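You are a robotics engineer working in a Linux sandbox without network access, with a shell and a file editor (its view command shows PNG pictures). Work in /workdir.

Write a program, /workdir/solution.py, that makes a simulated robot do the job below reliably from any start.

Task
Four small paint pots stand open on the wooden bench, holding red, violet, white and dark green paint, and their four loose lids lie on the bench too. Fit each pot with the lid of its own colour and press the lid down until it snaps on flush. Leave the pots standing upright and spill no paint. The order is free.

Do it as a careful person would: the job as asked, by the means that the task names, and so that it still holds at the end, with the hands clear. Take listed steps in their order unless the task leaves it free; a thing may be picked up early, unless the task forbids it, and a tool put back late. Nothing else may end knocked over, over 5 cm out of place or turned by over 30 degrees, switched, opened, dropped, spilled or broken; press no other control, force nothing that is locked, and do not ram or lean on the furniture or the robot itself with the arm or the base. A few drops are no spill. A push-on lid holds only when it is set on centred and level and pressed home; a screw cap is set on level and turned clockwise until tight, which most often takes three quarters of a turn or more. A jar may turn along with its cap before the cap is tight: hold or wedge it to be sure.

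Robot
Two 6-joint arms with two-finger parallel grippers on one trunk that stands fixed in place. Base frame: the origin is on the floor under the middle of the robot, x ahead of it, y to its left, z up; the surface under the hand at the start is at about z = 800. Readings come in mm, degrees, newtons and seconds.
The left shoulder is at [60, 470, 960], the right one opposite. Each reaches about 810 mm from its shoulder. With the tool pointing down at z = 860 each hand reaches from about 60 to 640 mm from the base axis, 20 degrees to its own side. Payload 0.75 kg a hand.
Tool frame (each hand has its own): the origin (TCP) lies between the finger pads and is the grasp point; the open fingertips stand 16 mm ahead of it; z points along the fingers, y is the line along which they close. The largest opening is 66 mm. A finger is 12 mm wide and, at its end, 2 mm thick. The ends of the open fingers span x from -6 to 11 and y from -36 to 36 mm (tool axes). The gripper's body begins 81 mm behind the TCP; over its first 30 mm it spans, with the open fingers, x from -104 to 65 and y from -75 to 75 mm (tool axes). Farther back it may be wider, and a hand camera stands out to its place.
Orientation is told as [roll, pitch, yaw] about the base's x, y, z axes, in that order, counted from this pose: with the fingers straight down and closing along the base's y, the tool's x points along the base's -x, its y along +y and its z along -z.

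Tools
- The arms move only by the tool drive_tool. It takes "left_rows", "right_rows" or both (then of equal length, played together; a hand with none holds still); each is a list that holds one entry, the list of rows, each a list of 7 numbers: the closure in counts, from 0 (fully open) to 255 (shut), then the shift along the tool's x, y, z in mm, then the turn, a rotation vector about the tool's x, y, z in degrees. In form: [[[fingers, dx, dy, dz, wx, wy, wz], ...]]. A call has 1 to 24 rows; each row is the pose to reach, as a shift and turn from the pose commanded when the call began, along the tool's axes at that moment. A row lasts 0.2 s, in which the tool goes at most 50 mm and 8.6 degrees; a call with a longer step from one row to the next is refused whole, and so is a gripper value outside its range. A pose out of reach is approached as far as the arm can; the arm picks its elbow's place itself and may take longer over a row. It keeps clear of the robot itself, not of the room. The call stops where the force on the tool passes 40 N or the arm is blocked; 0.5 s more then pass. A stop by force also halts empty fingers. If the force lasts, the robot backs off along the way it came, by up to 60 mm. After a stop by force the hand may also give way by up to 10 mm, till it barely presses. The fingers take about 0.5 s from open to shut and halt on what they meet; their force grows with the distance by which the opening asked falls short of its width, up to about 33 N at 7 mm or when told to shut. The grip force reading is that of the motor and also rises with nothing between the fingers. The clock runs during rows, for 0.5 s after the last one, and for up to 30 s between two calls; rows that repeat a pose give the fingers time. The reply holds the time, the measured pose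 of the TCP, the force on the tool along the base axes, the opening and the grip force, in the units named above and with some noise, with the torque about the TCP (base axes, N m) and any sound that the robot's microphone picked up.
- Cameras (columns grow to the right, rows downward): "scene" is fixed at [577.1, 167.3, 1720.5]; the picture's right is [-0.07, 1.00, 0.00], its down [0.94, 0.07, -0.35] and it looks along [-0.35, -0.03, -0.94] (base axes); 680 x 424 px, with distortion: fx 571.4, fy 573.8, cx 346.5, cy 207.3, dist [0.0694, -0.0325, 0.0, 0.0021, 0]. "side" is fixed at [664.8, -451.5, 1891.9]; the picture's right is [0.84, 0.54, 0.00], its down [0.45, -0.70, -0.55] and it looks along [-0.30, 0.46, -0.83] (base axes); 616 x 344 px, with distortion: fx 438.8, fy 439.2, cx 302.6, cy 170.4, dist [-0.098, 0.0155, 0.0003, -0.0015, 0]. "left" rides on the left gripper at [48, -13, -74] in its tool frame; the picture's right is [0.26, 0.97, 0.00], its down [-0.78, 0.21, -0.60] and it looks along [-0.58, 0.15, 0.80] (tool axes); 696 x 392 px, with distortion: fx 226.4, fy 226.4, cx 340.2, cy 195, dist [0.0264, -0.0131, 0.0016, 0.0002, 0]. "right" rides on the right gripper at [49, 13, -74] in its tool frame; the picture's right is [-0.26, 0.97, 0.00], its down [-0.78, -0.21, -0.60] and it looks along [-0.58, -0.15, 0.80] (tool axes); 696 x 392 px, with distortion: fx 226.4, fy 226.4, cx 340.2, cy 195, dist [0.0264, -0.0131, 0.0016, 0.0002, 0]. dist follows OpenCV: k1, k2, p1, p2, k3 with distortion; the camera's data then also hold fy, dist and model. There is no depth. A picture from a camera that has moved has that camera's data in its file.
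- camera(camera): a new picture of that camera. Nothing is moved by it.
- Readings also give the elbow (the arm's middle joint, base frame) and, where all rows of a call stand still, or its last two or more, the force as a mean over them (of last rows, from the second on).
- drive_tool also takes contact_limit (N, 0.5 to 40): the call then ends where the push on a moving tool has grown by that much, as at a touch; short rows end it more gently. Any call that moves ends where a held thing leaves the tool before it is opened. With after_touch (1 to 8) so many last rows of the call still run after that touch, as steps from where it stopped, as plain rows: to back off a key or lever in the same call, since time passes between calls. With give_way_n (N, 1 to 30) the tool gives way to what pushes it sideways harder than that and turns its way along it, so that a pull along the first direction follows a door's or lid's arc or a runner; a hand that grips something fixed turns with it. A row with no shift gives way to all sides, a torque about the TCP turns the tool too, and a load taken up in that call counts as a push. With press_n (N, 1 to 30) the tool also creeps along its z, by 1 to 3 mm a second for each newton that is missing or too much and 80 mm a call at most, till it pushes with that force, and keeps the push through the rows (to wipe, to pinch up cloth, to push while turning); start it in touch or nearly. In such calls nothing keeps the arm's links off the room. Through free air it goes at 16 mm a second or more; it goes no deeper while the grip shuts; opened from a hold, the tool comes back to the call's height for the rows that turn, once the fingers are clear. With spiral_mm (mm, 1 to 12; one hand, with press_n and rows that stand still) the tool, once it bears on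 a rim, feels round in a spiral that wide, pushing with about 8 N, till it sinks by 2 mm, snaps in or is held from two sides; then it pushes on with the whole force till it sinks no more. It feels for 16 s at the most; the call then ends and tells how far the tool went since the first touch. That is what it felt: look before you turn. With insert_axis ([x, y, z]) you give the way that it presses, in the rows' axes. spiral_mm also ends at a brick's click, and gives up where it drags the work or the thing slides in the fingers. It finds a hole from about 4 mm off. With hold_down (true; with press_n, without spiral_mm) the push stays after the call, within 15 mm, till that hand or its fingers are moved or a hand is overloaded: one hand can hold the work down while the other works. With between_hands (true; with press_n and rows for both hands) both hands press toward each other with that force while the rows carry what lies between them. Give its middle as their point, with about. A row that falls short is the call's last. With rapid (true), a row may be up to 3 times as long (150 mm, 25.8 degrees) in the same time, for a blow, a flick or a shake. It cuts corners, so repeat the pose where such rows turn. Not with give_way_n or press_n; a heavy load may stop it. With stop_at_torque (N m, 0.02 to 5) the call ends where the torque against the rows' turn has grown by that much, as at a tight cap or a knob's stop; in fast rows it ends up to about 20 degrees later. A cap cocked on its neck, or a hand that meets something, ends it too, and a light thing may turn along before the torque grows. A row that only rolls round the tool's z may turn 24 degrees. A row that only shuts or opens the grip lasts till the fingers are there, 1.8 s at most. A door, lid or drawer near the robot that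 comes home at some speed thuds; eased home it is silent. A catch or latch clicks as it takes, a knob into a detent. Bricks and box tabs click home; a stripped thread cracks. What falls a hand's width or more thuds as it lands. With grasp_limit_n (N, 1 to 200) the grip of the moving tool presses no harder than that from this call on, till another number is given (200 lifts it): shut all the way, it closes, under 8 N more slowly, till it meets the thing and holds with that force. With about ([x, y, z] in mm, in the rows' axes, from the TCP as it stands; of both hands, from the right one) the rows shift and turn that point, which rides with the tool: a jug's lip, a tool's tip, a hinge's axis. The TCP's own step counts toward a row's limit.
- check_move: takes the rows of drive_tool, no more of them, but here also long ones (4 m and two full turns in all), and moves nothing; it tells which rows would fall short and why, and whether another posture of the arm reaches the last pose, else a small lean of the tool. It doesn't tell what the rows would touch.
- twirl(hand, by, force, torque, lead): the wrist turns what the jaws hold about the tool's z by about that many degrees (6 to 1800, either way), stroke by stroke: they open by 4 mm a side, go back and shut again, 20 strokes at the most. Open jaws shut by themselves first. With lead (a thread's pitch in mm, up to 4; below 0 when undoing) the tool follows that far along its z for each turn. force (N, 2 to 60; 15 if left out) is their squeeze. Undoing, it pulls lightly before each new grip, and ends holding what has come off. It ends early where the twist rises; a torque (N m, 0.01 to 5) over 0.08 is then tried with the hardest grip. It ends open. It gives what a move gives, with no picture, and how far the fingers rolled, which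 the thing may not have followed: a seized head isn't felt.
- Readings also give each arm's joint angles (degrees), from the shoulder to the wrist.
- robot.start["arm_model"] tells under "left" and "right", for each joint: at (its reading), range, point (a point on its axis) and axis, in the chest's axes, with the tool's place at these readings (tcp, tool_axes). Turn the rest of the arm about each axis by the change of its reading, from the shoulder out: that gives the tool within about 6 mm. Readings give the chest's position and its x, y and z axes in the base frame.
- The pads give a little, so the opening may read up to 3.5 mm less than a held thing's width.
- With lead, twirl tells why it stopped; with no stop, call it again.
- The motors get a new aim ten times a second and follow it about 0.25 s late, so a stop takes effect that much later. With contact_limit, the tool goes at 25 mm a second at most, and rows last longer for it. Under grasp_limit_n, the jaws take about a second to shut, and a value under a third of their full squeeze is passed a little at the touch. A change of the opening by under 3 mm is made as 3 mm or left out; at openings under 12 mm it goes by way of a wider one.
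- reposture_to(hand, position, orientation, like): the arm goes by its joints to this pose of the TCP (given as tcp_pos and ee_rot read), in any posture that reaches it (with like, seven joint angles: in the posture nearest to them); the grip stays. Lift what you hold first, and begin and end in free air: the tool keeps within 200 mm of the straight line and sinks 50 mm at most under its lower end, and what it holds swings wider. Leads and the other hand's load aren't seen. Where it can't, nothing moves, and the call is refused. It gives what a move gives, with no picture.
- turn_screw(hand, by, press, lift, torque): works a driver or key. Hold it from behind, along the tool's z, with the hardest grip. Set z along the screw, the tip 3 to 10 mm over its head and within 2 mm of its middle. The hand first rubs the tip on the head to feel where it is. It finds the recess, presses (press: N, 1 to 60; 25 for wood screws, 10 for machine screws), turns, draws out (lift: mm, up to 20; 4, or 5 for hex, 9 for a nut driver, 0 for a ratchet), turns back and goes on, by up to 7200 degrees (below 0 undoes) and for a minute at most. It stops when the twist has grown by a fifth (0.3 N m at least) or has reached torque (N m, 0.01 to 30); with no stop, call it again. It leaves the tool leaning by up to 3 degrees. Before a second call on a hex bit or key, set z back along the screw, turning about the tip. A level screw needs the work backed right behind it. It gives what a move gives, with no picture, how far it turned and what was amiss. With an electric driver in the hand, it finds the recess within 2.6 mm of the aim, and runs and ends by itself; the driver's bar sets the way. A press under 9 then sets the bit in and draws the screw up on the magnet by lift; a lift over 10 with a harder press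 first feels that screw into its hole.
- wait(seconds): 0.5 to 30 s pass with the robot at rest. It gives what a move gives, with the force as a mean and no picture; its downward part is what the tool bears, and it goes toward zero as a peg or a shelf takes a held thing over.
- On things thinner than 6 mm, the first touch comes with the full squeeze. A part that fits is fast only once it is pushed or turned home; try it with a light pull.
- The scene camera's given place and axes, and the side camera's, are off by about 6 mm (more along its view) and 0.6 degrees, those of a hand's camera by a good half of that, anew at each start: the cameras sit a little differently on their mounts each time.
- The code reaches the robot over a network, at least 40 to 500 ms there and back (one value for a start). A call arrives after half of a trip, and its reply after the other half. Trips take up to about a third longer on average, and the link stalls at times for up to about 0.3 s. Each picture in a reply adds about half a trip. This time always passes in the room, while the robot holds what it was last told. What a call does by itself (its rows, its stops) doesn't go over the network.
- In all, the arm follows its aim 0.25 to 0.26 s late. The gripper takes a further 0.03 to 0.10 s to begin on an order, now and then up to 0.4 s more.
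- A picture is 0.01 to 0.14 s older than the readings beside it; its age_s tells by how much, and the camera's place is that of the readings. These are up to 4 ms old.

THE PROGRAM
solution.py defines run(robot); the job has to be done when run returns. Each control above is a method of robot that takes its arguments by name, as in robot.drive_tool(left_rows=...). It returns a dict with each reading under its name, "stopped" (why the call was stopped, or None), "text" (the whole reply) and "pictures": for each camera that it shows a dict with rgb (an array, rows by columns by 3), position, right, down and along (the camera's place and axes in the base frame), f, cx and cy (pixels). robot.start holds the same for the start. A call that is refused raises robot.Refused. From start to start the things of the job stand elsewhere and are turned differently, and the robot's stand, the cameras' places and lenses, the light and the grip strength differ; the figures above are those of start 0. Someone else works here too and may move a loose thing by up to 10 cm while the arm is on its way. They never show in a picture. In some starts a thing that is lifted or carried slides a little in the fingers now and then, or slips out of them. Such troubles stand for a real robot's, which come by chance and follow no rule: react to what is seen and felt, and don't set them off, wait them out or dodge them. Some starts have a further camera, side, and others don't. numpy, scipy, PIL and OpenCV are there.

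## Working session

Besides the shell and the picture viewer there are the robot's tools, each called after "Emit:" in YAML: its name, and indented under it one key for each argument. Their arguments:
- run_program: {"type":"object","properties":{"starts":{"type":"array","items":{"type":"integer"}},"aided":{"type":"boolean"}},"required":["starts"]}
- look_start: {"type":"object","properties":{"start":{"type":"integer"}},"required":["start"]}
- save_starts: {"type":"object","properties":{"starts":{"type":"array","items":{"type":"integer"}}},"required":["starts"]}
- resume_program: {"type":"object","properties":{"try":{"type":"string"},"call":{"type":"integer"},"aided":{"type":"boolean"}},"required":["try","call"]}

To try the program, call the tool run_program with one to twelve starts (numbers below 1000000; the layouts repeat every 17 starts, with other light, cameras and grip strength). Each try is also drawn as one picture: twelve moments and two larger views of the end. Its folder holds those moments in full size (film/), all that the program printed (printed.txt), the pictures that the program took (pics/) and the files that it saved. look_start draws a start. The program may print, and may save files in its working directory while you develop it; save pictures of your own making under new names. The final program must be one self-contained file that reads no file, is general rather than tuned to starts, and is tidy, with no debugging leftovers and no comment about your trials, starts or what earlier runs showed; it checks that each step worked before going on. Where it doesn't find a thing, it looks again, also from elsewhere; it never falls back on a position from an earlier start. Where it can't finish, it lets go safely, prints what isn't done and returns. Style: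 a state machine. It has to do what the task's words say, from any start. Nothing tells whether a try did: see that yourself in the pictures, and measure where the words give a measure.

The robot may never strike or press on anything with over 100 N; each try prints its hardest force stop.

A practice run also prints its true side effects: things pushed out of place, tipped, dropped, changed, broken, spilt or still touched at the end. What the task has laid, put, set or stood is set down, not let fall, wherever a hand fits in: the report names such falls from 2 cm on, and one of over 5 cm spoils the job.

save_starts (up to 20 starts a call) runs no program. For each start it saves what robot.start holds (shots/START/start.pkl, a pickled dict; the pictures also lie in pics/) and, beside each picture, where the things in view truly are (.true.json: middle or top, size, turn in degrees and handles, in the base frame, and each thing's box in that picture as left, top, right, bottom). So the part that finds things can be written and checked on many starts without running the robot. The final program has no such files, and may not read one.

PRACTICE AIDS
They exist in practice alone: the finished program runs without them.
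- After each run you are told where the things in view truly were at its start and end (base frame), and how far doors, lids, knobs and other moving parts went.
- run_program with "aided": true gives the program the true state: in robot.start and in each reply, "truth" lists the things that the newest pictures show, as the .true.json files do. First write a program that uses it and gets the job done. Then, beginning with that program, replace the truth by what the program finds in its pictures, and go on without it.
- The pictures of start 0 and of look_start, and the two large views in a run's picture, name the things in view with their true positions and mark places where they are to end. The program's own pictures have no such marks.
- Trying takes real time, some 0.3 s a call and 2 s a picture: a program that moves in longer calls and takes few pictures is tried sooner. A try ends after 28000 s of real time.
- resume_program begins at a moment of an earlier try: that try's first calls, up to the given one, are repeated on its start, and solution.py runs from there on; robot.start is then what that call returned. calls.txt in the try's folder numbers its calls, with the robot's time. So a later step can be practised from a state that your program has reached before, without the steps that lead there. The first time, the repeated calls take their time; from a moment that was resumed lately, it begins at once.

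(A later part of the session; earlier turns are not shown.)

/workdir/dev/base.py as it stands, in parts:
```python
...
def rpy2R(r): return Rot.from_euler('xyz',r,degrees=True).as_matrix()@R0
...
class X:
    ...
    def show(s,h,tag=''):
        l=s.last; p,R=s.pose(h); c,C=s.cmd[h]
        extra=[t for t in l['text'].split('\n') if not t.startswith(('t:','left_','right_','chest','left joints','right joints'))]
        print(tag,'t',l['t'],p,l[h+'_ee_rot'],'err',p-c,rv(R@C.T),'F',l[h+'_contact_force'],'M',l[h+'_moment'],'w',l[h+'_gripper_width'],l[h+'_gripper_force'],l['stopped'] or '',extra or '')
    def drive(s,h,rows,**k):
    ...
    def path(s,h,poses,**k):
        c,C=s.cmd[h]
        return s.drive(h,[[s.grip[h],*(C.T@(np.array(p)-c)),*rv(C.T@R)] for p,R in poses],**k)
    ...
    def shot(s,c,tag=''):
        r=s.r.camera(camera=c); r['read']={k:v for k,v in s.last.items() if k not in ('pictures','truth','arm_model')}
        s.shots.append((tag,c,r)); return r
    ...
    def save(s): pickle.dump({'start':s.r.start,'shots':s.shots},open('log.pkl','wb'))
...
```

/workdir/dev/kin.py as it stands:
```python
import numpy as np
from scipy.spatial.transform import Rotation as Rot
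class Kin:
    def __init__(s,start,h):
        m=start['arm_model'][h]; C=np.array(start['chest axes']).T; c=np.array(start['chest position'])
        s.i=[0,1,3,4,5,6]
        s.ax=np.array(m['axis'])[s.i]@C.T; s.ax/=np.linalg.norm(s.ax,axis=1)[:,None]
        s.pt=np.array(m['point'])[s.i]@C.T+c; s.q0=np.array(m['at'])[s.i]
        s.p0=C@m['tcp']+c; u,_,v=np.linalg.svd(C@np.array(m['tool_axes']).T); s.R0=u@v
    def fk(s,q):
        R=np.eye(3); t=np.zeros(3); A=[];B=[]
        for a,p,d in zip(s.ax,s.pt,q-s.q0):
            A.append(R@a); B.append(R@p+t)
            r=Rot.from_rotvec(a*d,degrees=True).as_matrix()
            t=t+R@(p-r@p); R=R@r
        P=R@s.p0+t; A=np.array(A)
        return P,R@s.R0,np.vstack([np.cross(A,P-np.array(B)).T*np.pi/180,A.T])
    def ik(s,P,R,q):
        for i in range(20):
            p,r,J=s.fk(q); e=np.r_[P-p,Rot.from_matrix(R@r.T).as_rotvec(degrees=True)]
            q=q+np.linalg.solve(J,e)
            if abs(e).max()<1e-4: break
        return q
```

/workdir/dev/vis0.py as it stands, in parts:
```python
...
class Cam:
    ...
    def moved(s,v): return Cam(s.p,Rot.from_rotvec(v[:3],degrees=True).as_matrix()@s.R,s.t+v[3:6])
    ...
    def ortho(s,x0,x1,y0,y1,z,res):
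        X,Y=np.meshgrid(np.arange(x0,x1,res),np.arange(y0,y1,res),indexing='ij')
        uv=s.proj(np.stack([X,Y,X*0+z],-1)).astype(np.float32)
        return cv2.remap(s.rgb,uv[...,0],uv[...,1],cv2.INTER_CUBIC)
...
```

View /workdir/runs/010_start0/film.png

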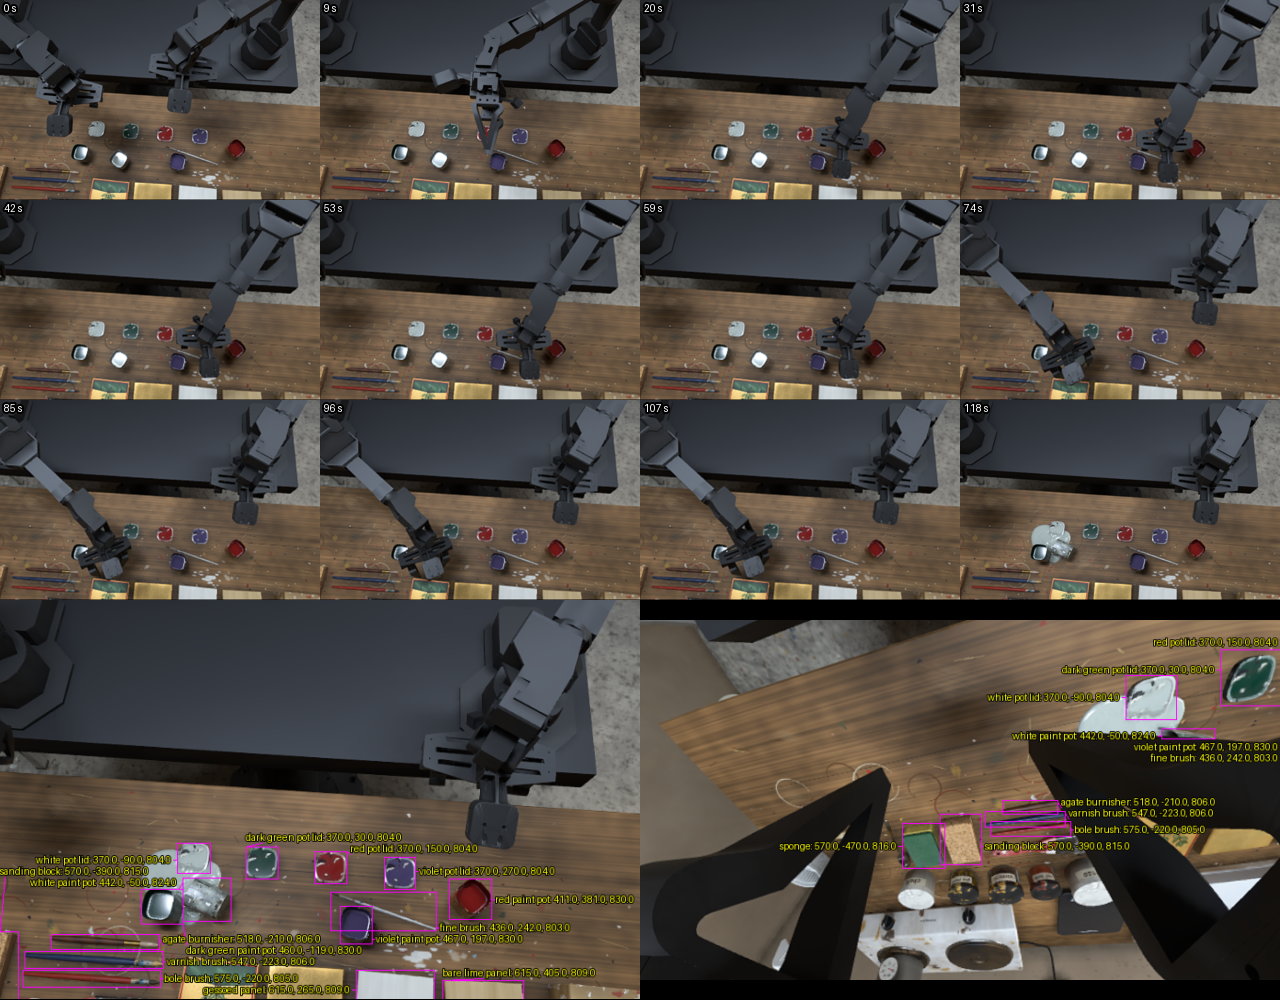

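```bash
cd /workdir; cat > /tmp/a.py <<'E'
import sys; sys.path.insert(0,'dev')
from kin import *; from base import *
np.set_printoptions(precision=2,suppress=True,linewidth=200,formatter={'float':lambda v:'%5.2f'%v})
st=pickle.load(open('runs/010_start0/log.pkl','rb'))['start']
L=pickle.load(open('runs/010_start0/moves.pkl','rb'))
qp=None
for i,(h,c,r) in enumerate(L):
    K=Kin(st,h); qr=np.array(r[h+'_joint angles'])[K.i]
    q=K.ik(np.array(r[h+'_tcp_pos']),rpy2R(r[h+'_ee_rot']),qr); qc=K.ik(*c,qr)
    if i%42==0: print(h,'q',qr,'model',q-qr,'\nJ',K.fk(q)[2][:3])
    elif i%42<36 and i<60: print('dcmd',qc-qcp,'dq',q-qp,'e',qc-q)
    qp=q;qcp=qc
E
python3 /tmp/a.py
```

```text
left q [31.30 14.40 91.50 -0.10 75.30 31.30] model [ 0.01 -0.07  0.02 -0.06 -0.06  0.12] 
J [[-3.77 -0.08 -4.20 -1.76 -2.98  0.00]
 [-6.22  0.05  2.56 -2.88  1.81  0.00]
 [-0.00 -7.27 -4.97 -0.01  0.06  0.00]]
dcmd [-0.00  3.86  6.41  0.00 -10.27 -0.00] dq [ 0.01  3.92  5.31  0.02 -9.95  0.03] e [ 0.10 -0.12  0.10  0.17 -0.31 -0.07]
dcmd [ 0.26 -0.64 -0.62 -0.49  0.78  0.90] dq [ 0.26  0.07 -0.25 -0.13  0.73  0.81] e [ 0.10 -0.82 -0.28 -0.19 -0.26  0.02]
dcmd [-2.06  0.81  1.03  1.07 -3.25 -2.47] dq [-1.70  0.24  0.66  0.74 -3.28 -2.23] e [-0.26 -0.25  0.10  0.14 -0.24 -0.22]
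dcmd [ 1.80 -2.15  6.40  0.47 -5.27  1.13] dq [ 1.35 -0.16  6.52  0.63 -5.28  0.38] e [ 0.18 -2.24 -0.02 -0.02 -0.23  0.53]
dcmd [-0.48  0.05 -0.86 -2.14  0.98  1.00] dq [-0.05 -0.04 -0.14 -1.95  0.35  1.29] e [-0.24 -2.15 -0.75 -0.22  0.40  0.24]
dcmd [-0.65  1.27 -0.86  0.81 -1.45 -0.76] dq [-0.72  0.01 -1.00  0.58 -0.71 -0.54] e [-0.17 -0.89 -0.61  0.01 -0.34  0.02]
dcmd [ 1.40 -0.99  0.72 -0.63  0.84  2.13] dq [ 1.11 -0.06  0.18 -0.44  0.33  1.95] e [ 0.12 -1.82 -0.06 -0.18  0.17  0.19]
dcmd [ 1.75 -1.65 -0.41 -2.91  1.92  4.89] dq [ 1.60 -1.35 -0.02 -2.88  1.71  4.59] e [ 0.27 -2.12 -0.45 -0.21  0.38  0.49]
dcmd [-2.25  1.88 -3.67  1.52  3.04 -0.71] dq [-1.70 -0.01 -3.19  1.09  3.05 -0.19] e [-0.28 -0.23 -0.93  0.21  0.37 -0.02]
dcmd [-2.47  0.52 -1.54  1.49  0.23 -2.31] dq [-2.69 -0.02 -1.10  1.53  0.13 -2.34] e [-0.05  0.31 -1.38  0.18  0.48 -0.00]
dcmd [ 1.94 -2.91  3.75 -1.72 -1.61  1.91] dq [ 1.69 -0.79  2.98 -1.29 -1.25  1.86] e [ 0.20 -1.81 -0.60 -0.24  0.12  0.05]
dcmd [ 1.07 -0.14 -1.40  0.37  1.58  0.71] dq [ 1.32 -0.11 -0.76 -0.14  1.24  1.05] e [-0.05 -1.84 -1.24  0.26  0.46 -0.29]
dcmd [-1.46  0.34 -0.21  1.37 -0.81 -1.59] dq [-1.25  0.02 -0.44  1.40 -0.16 -1.41] e [-0.26 -1.53 -1.02  0.23 -0.20 -0.47]
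dcmd [ 0.26 -0.11 -1.09  0.47  0.46  0.63] dq [ 0.00 -0.07 -1.09  0.52 -0.05  0.03] e [-0.01 -1.57 -1.01  0.18  0.31  0.13]
dcmd [-0.81 -0.75  2.27  0.39 -1.90 -1.63] dq [-0.44 -0.13  1.37  0.14 -1.30 -0.99] e [-0.38 -2.19 -0.11  0.44 -0.29 -0.50]
dcmd [ 1.08 -0.84  1.54 -1.26 -0.68  2.63] dq [ 0.56 -1.05  1.68 -0.74 -0.69  1.92] e [ 0.14 -1.98 -0.25 -0.09 -0.28  0.21]
dcmd [-0.55  0.11  1.34  0.51 -1.55 -0.12] dq [-0.03 -0.01  1.08 -0.07 -1.29  0.11] e [-0.37 -1.86  0.01  0.48 -0.54 -0.03]
dcmd [ 0.29  1.50  0.02  0.93 -1.69  0.47] dq [-0.07  0.03  0.17  1.31 -2.25  0.30] e [-0.02 -0.39 -0.13  0.10  0.03  0.15]
dcmd [ 0.62 -0.45 -0.55  0.40  0.23  0.82] dq [ 0.45 -0.02 -0.17  0.28  0.58  0.72] e [ 0.16 -0.83 -0.51  0.22 -0.32  0.25]
dcmd [ 0.54 -0.96  2.40 -0.17 -1.45  0.73] dq [ 0.50 -0.03  1.76  0.05 -1.15  0.58] e [ 0.20 -1.76  0.13 -0.01 -0.61  0.40]
dcmd [ 0.10  0.73 -3.03 -0.24  2.95  0.93] dq [ 0.16  0.02 -1.68 -0.04  1.87  1.10] e [ 0.14 -1.05 -1.21 -0.21  0.47  0.22]
dcmd [-0.66  0.24  0.11  0.51 -0.60 -1.13] dq [-0.23 -0.03 -0.24  0.26  0.01 -0.86] e [-0.29 -0.78 -0.86  0.05 -0.14 -0.04]
dcmd [ 0.09 -0.33  1.26  0.11 -1.35  0.11] dq [-0.02  0.02  0.52  0.24 -1.22 -0.08] e [-0.19 -1.13 -0.11 -0.08 -0.27  0.15]
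dcmd [-0.39  0.40 -0.48 -0.06  0.60 -0.01] dq [-0.23 -0.04  0.04 -0.17 -0.01  0.06] e [-0.34 -0.69 -0.64  0.02  0.34  0.08]
dcmd [ 0.16 -0.68  0.88 -0.09 -0.04  0.32] dq [-0.04  0.03  0.41 -0.07 -0.02  0.31] e [-0.14 -1.40 -0.17 -0.00  0.32  0.10]
dcmd [ 0.15  0.96 -0.05 -0.16 -1.14  0.54] dq [ 0.00 -0.00  0.01 -0.15 -0.44  0.36] e [ 0.00 -0.43 -0.22 -0.01 -0.38  0.27]
dcmd [-0.05  0.20 -0.01  0.22 -0.26 -0.61] dq [ 0.03  0.04  0.01 -0.12 -0.49 -0.03] e [-0.08 -0.28 -0.24  0.33 -0.16 -0.31]
dcmd [-0.37  0.33 -0.06  0.91 -0.50 -0.90] dq [-0.53  0.26 -0.03  1.30 -0.40 -1.33] e [ 0.08 -0.20 -0.27 -0.07 -0.25  0.12]
dcmd [ 0.11 -0.68 -0.65  0.05  1.35 -0.33] dq [ 0.02  0.03 -0.17  0.02  0.79 -0.15] e [ 0.17 -0.90 -0.74 -0.04  0.31 -0.06]
dcmd [-0.56  0.29 -1.12  0.19  1.09 -0.50] dq [-0.21 -0.01 -0.83 -0.04  0.78 -0.47] e [-0.17 -0.61 -1.03  0.19  0.62 -0.09]
dcmd [ 0.34  0.45  0.51 -0.68 -1.32  0.54] dq [-0.00  0.03 -0.24 -0.33 -0.59  0.22] e [ 0.17 -0.18 -0.27 -0.16 -0.10  0.23]
dcmd [ 0.25 -0.19 -0.04 -0.06  0.15  0.36] dq [ 0.24 -0.04  0.08 -0.03 -0.05  0.25] e [ 0.17 -0.33 -0.39 -0.19  0.09  0.34]
dcmd [-0.08 -0.47  0.58 -0.06 -0.39 -0.25] dq [ 0.01 -0.01  0.02 -0.00 -0.01  0.01] e [ 0.09 -0.79  0.17 -0.25 -0.29  0.07]
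dcmd [ 0.13  0.18 -0.17 -0.38 -0.05  0.22] dq [ 0.07  0.11 -0.12 -0.70  0.09  0.43] e [ 0.16 -0.72  0.11  0.08 -0.43 -0.14]
dcmd [ 0.05 -0.22  0.55 -0.07 -0.58  0.19] dq [ 0.08  0.03  0.23 -0.17 -0.41  0.26] e [ 0.13 -0.97  0.43  0.18 -0.60 -0.21]
right q [49.90 43.40 48.70 -11.20 61.00 23.30] model [-0.05  0.03 -0.05  0.04  0.09 -0.08] 
J [[-8.15 -0.10 -2.09 -2.30 -1.76  0.00]
 [ 7.65 -0.12 -2.48  1.91 -2.59 -0.00]
 [ 0.00 -11.16 -6.81 -0.59 -1.54  0.00]]
dcmd [ 0.00  1.78  8.25 -1.39 -9.82  2.49] dq [ 0.07  2.00  7.23 -1.40 -9.20  2.23] e [ 0.02 -0.34 -0.06 -0.04 -0.57 -0.11]
dcmd [-1.42  2.26 -6.90  3.13  6.00 -3.73] dq [-1.40  1.95 -5.59  3.43  4.94 -3.96] e [-0.00 -0.03 -1.36 -0.34  0.49  0.12]
dcmd [ 2.11  5.71 -9.79 -1.32  5.66  1.43] dq [ 1.94  6.04 -10.37 -1.35  6.08  1.06] e [ 0.17 -0.37 -0.78 -0.30  0.06  0.49]
dcmd [-1.44 -3.56  5.49  0.51 -3.48 -1.16] dq [-1.06 -0.98  4.90  0.22 -3.34 -0.54] e [-0.21 -2.95 -0.18 -0.01 -0.07 -0.13]
dcmd [ 2.36  2.37 -1.92 -2.88 -0.24  3.46] dq [ 1.92 -0.11 -0.81 -2.74 -0.36  3.20] e [ 0.22 -0.47 -1.29 -0.15  0.05  0.14]
dcmd [ 0.60 -0.59  3.00 -2.88 -2.75  2.96] dq [ 0.54  0.32  2.66 -2.62 -3.17  2.64] e [ 0.29 -1.38 -0.94 -0.41  0.48  0.46]
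dcmd [-1.01  6.64 -11.31 -0.63  4.76 -2.64] dq [-0.72  5.34 -10.62 -0.85  4.49 -2.03] e [-0.01 -0.09 -1.64 -0.18  0.75 -0.15]
dcmd [-0.69 -5.82 13.48  0.12 -8.39  2.48] dq [-0.62 -3.04 11.60  0.06 -7.32  2.21] e [-0.08 -2.87  0.24 -0.13 -0.32  0.12]
dcmd [ 0.51 -1.26  8.29 -4.20 -6.94  5.69] dq [ 0.31 -3.50  7.92 -4.17 -7.31  6.60] e [ 0.13 -0.63  0.62 -0.16  0.04 -0.79]
dcmd [ 0.95  0.56 -1.96  0.44  3.08 -1.31] dq [ 0.78 -0.10 -0.28  0.35  2.43 -1.75] e [ 0.29  0.03 -1.06 -0.06  0.69 -0.35]
dcmd [ 0.93 -2.68  3.37 -1.74 -1.70  1.17] dq [ 1.16 -1.30  2.65 -1.44 -1.51  1.18] e [ 0.06 -1.35 -0.35 -0.36  0.50 -0.36]
dcmd [-0.21  1.35 -5.92  0.64  6.05 -2.96] dq [-0.08 -0.21 -4.44  0.28  5.73 -3.29] e [-0.06  0.22 -1.82 -0.00  0.82 -0.03]
dcmd [-0.25 -1.88  2.18 -0.15 -0.54  0.30] dq [-0.15  0.39  0.42 -0.04  0.70  0.30] e [-0.17 -2.05 -0.06 -0.11 -0.42 -0.04]
dcmd [-0.65 -1.20  0.27  0.03  0.37 -0.72] dq [-0.61 -0.31  0.59  0.01 -0.21 -0.74] e [-0.21 -2.93 -0.39 -0.09  0.16 -0.02]
dcmd [ 0.80 -0.48  0.37 -1.12  0.25  0.88] dq [ 0.38 -0.31  0.15 -1.03  0.24  0.79] e [ 0.22 -3.10 -0.17 -0.18  0.17  0.08]
dcmd [-0.33  0.50 -1.58  0.31  1.13 -0.75] dq [-0.04 -0.17 -1.46  0.34  1.52 -0.91] e [-0.07 -2.42 -0.29 -0.20 -0.22  0.23]
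dcmd [-0.40 -1.26  1.61  0.16 -0.17 -0.19] dq [-0.34 -0.71  1.62  0.10 -0.49 -0.15] e [-0.13 -2.97 -0.31 -0.14  0.10  0.20]
```

```bash
cd /workdir; cat > /tmp/a.py <<'E'
import sys; sys.path.insert(0,'dev')
from kin import *; from base import *; from vis0 import *
d=pickle.load(open('runs/010_start0/log.pkl','rb')); st=d['start']
out=[]
for i in (0,2):
    r=d['shots'][i][2]; cam=Cam(r['pictures']['scene']).moved(np.array([-0.4,-0.7,0,-10.2,-2,8.9])); p=r['read']['left_tcp_pos']
    o=cam.ortho(p[0]-170,p[0]+40,p[1]-120,p[1]+120,p[2]+(0 if i==0 else 40),.25)
    o=np.clip((o/255.)**.6*255,0,255).astype(np.uint8)
    for k in range(-170,41,10): cv2.line(o,(0,(k+170)*4),(20 if k%50 else 960,(k+170)*4),(255,255,0)); cv2.putText(o,str(k),(22,(k+170)*4),0,.4,(255,255,0))
    for k in range(-120,121,10): cv2.line(o,((k+120)*4,0),((k+120)*4,20 if k%50 else 840),(255,255,0)); cv2.putText(o,str(k),((k+120)*4,30),0,.35,(255,255,0))
    out.append(o)
cv2.imwrite('/tmp/m.png',np.hstack(out)[...,::-1])
L=pickle.load(open('runs/010_start0/moves.pkl','rb'))
np.set_printoptions(precision=2)
for hh in ('left','right'):
  E=[];T=[]
  for i,(h,c,r) in enumerate(L):
    if h!=hh or i>49: continue
    K=Kin(st,h); qr=np.array(r[h+'_joint angles'])[K.i]
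    q=K.ik(np.array(r[h+'_tcp_pos']),rpy2R(r[h+'_ee_rot']),qr); qc=K.ik(*c,qr); J=K.fk(q)[2]
    T.append(J[:3].T@r[h+'_contact_force']*180/np.pi/1000+J[3:].T@r[h+'_moment']); E.append(qc-q)
  E=np.array(E);T=np.array(T)
  for j in range(6): print(hh,j,np.polyfit(E[:,j],T[:,j],1),np.corrcoef(E[:,j],T[:,j])[0,1].round(2),T[:,j].min().round(2),T[:,j].max().round(2))
E
python3 /tmp/a.py
python3 - <<'E'
import glob,numpy as np
from PIL import Image
ds=sorted(glob.glob('/workdir/shots/*'),key=lambda d:int(d.split('/')[-1]))[:6]
M=Image.new('RGB',(1600,6*280))
for i,d in enumerate(ds):
    for j,c in enumerate(['left','right']):
        a=np.array(Image.open(d+f'/pics/000_{c}.png').crop((230,110,450,200)).resize((800,327),Image.BICUBIC))
        M.paste(Image.fromarray(((a/255.)**.6*255).astype(np.uint8)).crop((0,20,800,300)),(800*j,280*i))
M.save('/tmp/h.png')
E
```

```text
left 0 [-1.31 -0.02] -0.61 -0.78 0.95
left 1 [-0.86 -0.55] -0.39 -2.49 3.52
left 2 [-5.12 -2.01] -0.76 -4.79 5.1
left 3 [-0.12 -0.03] -0.14 -0.34 0.36
left 4 [ 1.16 -0.05] 0.23 -3.0 3.38
left 5 [-0.02 -0.02] -0.08 -0.09 0.07
right 0 [-3.19 -0.4 ] -0.51 -1.52 1.36
right 1 [1.61 2.15] 0.64 -2.23 3.5
right 2 [-6.78 -3.84] -0.7 -6.57 6.4
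right 3 [0.2 0.1] 0.17 -0.2 0.38
right 4 [2.77 1.61] 0.26 -5.78 5.42
right 5 [-0.05  0.04] -0.32 -0.05 0.09
```

View /tmp/m.png

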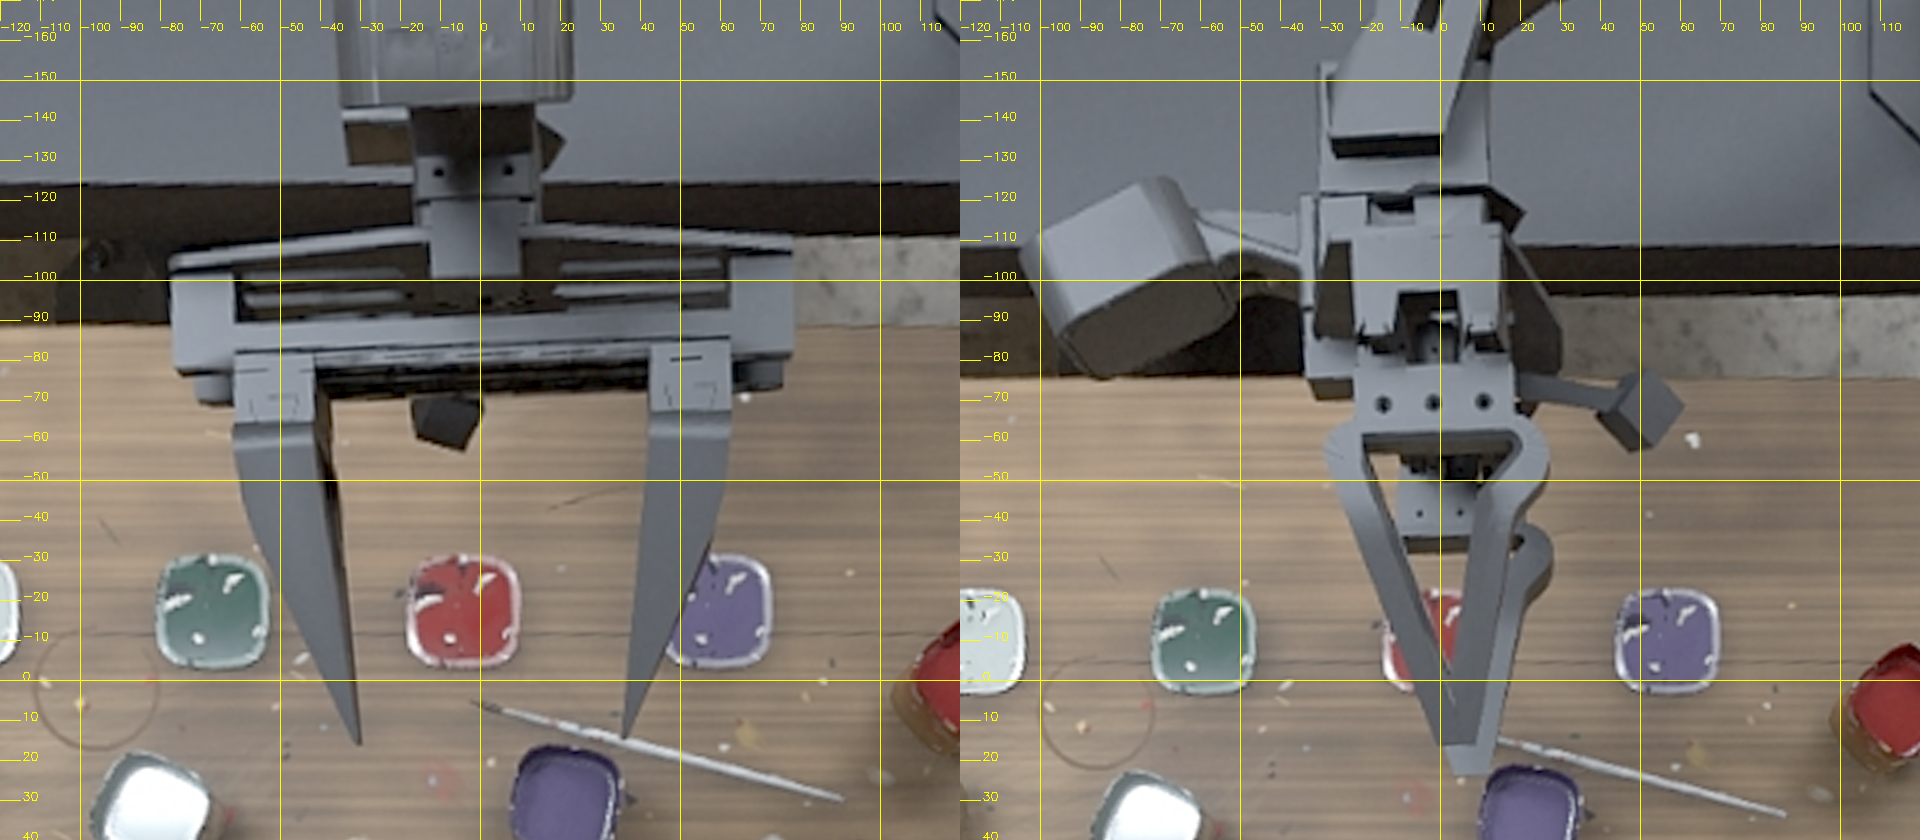

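View /tmp/h.png

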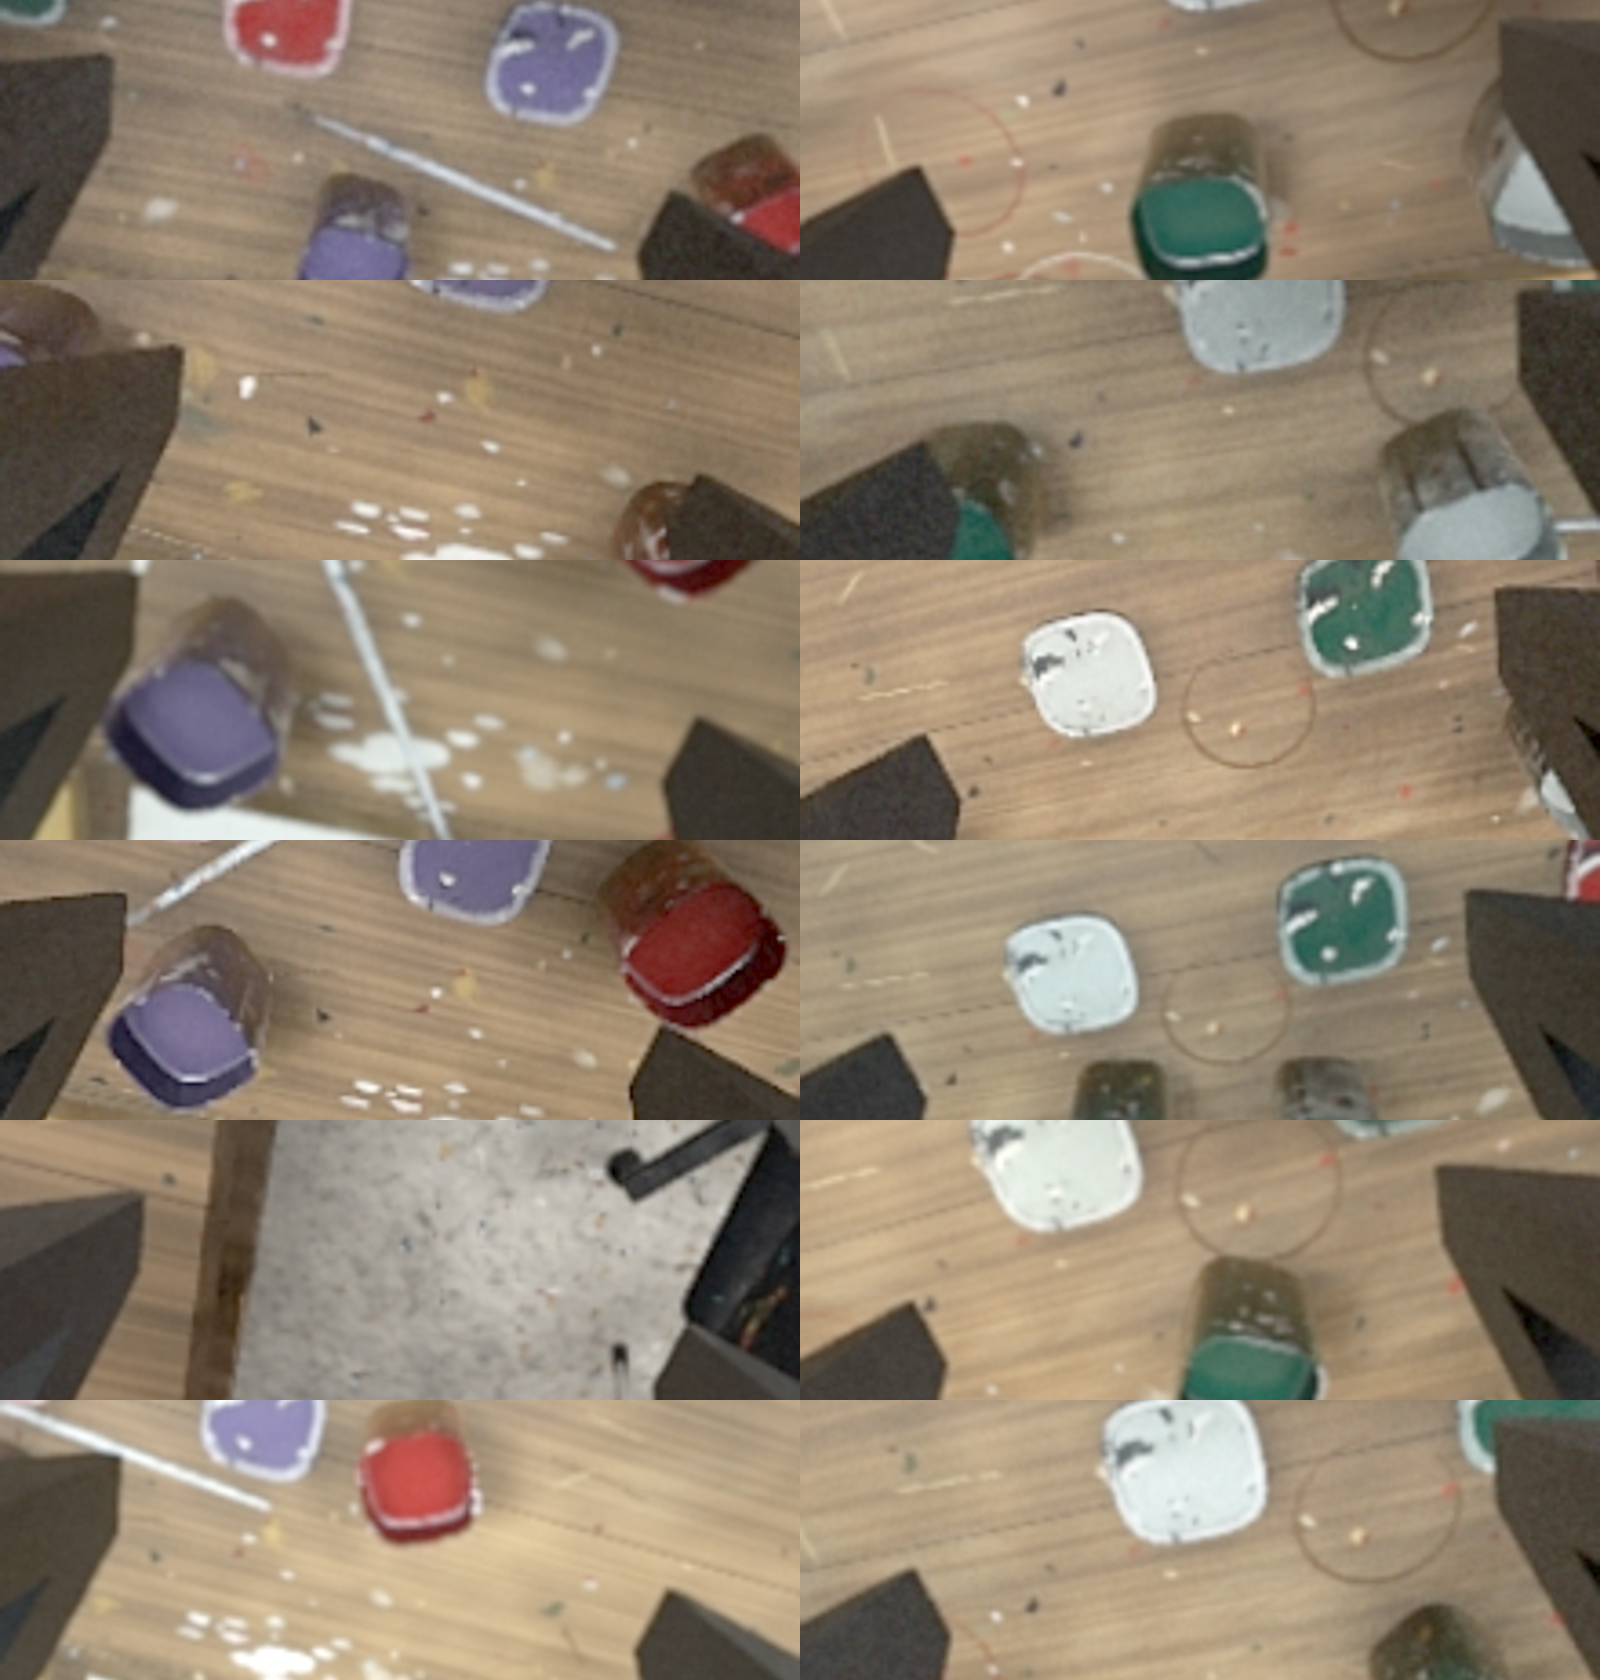

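```bash
cd /workdir; ls; ls dev runs shots; cat dev/base.py; cat dev/kin.py; cat dev/vis0.py
```

```text
dev
pics
runs
shots
solution.py
start0
dev:
base.py
e1.py
e2.py
e3.py
e4.py
e5.py
e6.py
e7.py
kin.py
mont.py
vis0.py

runs:
002_start0
003_start0
004_start0
005_start0
006_start0
007_start0
008_start0
010_start0

shots:
0
10
11
12
14
16
17
19
2
20
21
22
23
24
25
26
27
28
30
31
32
33
34
4
43
47
49
5
6
7
8
import numpy as np, pickle, time, cv2
from scipy.spatial.transform import Rotation as Rot
np.set_printoptions(precision=1,suppress=True,linewidth=200)
R0=np.diag([-1.,1.,-1.])
def rpy2R(r): return Rot.from_euler('xyz',r,degrees=True).as_matrix()@R0
def R2rpy(R): return Rot.from_matrix(R@R0).as_euler('xyz',degrees=True)
def rv(R): return Rot.from_matrix(R).as_rotvec(degrees=True)
def RV(v): return Rot.from_rotvec(v,degrees=True).as_matrix()
class X:
    def __init__(s,robot):
        s.r=robot; s.last=robot.start; s.log=[]; s.grip={'left':0,'right':0}; s.shots=[]
        s.cmd={h:s.pose(h) for h in s.grip}
    def pose(s,h): return np.array(s.last[h+'_tcp_pos']),rpy2R(s.last[h+'_ee_rot'])
    def show(s,h,tag=''):
        l=s.last; p,R=s.pose(h); c,C=s.cmd[h]
        extra=[t for t in l['text'].split('\n') if not t.startswith(('t:','left_','right_','chest','left joints','right joints'))]
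        print(tag,'t',l['t'],p,l[h+'_ee_rot'],'err',p-c,rv(R@C.T),'F',l[h+'_contact_force'],'M',l[h+'_moment'],'w',l[h+'_gripper_width'],l[h+'_gripper_force'],l['stopped'] or '',extra or '')
    def drive(s,h,rows,**k):
        s.last=s.r.drive_tool(**{h+'_rows':[[[float(v) for v in r] for r in rows]]},**k)
        c,C=s.cmd[h]; r=np.array(rows[-1],float)
        s.cmd[h]=(c+C@r[1:4],C@RV(r[4:7]))
        if s.last['stopped'] or 'press_n' in k: s.cmd[h]=s.pose(h)
        return s.last
    def path(s,h,poses,**k):
        c,C=s.cmd[h]
        return s.drive(h,[[s.grip[h],*(C.T@(np.array(p)-c)),*rv(C.T@R)] for p,R in poses],**k)
    def to(s,h,P,Rt=None,step=25,astep=6,hold=0,**k):
        c,C=s.cmd[h]; Rt=C if Rt is None else Rt
        d=np.array(P,float)-c; w=rv(Rt@C.T)
        n=int(max(1,np.ceil(np.linalg.norm(d)/step),np.ceil(np.linalg.norm(w)/astep)))
        n=min(n,24-hold)
        ps=[(c+d*i/n,RV(w*i/n)@C) for i in range(1,n+1)]
        return s.path(h,ps+[ps[-1]]*hold,**k)
    def by(s,h,d,w=(0,0,0),**k):
        c,C=s.cmd[h]; return s.to(h,c+d,RV(w)@C,**k)
    def wait(s,t): s.last=s.r.wait(seconds=t)
    def shot(s,c,tag=''):
        r=s.r.camera(camera=c); r['read']={k:v for k,v in s.last.items() if k not in ('pictures','truth','arm_model')}
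        s.shots.append((tag,c,r)); return r
    def truth(s,name,r=None):
        for t in (r or s.last).get('truth',[]):
            if t['name']==name: return t
    def tr(s,*names,r=None):
        for n in names:
            t=s.truth(n,r)
            print('      ',n,t and (t['centre'],t['yaw'],t['tilt'],t['foot_top_z']))
    def save(s): pickle.dump({'start':s.r.start,'shots':s.shots},open('log.pkl','wb'))
    def repo(s,h,P,R):
        s.last=s.r.reposture_to(hand=h,position=[float(v) for v in P],orientation=[float(v) for v in R2rpy(R)])
        s.cmd[h]=(np.array(P,float),R)
def att(az,tilt): return RV([0,0,az])@RV([0,-tilt,0])@R0
import numpy as np
from scipy.spatial.transform import Rotation as Rot
class Kin:
    def __init__(s,start,h):
        m=start['arm_model'][h]; C=np.array(start['chest axes']).T; c=np.array(start['chest position'])
        s.i=[0,1,3,4,5,6]
        s.ax=np.array(m['axis'])[s.i]@C.T; s.ax/=np.linalg.norm(s.ax,axis=1)[:,None]
        s.pt=np.array(m['point'])[s.i]@C.T+c; s.q0=np.array(m['at'])[s.i]
        s.p0=C@m['tcp']+c; u,_,v=np.linalg.svd(C@np.array(m['tool_axes']).T); s.R0=u@v
    def fk(s,q):
        R=np.eye(3); t=np.zeros(3); A=[];B=[]
        for a,p,d in zip(s.ax,s.pt,q-s.q0):
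            A.append(R@a); B.append(R@p+t)
            r=Rot.from_rotvec(a*d,degrees=True).as_matrix()
            t=t+R@(p-r@p); R=R@r
        P=R@s.p0+t; A=np.array(A)
        return P,R@s.R0,np.vstack([np.cross(A,P-np.array(B)).T*np.pi/180,A.T])
    def ik(s,P,R,q):
        for i in range(20):
            p,r,J=s.fk(q); e=np.r_[P-p,Rot.from_matrix(R@r.T).as_rotvec(degrees=True)]
            q=q+np.linalg.solve(J,e)
            if abs(e).max()<1e-4: break
        return q
import numpy as np, cv2, pickle, json, glob
from scipy.spatial.transform import Rotation as Rot
from scipy.optimize import least_squares
from scipy import ndimage as ndi
class Cam:
    def __init__(s,p,R=None,t=None):
        s.p=p; s.rgb=p['rgb']
        R0=np.array([p['right'],p['down'],p['along']],float).T
        u,_,v=np.linalg.svd(R0); s.R=u@v if R is None else R
        s.t=np.array(p['position'],float) if t is None else t
        s.f=np.array([p['f'],p.get('fy',p['f'])]); s.c=np.array([p['cx'],p['cy']]); s.d=np.array(p.get('dist',[0]*5),float)
    def moved(s,v): return Cam(s.p,Rot.from_rotvec(v[:3],degrees=True).as_matrix()@s.R,s.t+v[3:6])
    def proj(s,P):
        q=(P-s.t)@s.R; z=np.maximum(q[...,2],1); x=q[...,0]/z; y=q[...,1]/z
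        r=np.minimum(x*x+y*y,4); k1,k2,p1,p2,k3=s.d; g=1+r*(k1+r*(k2+r*k3))
        return np.stack([x*g+2*p1*x*y+p2*(r+2*x*x),y*g+p1*(r+2*y*y)+2*p2*x*y],-1)*s.f+s.c
    def ray(s,uv):
        K=np.array([[s.f[0],0,s.c[0]],[0,s.f[1],s.c[1]],[0,0,1]])
        n=cv2.undistortPoints(np.array(uv,float).reshape(-1,1,2),K,s.d).reshape(-1,2)
        return np.c_[n,np.ones(len(n))]@s.R.T
    def onplane(s,uv,z):
        r=s.ray(uv); return s.t+r*((z-s.t[2])/r[:,2])[:,None]
    def ortho(s,x0,x1,y0,y1,z,res):
        X,Y=np.meshgrid(np.arange(x0,x1,res),np.arange(y0,y1,res),indexing='ij')
        uv=s.proj(np.stack([X,Y,X*0+z],-1)).astype(np.float32)
        return cv2.remap(s.rgb,uv[...,0],uv[...,1],cv2.INTER_CUBIC)
def sq(a,n,N=72):
    t=(np.arange(N)+.5)*2*np.pi/N; r=a/(abs(np.cos(t))**n+abs(np.sin(t))**n)**(1/n)
    return np.c_[r*np.cos(t),r*np.sin(t)]
def place(o,x,y,yaw,z):
    c,s=np.cos(np.radians(yaw)),np.sin(np.radians(yaw))
    return np.c_[o@np.array([[c,s],[-s,c]])+[x,y],np.full(len(o),z)]
```

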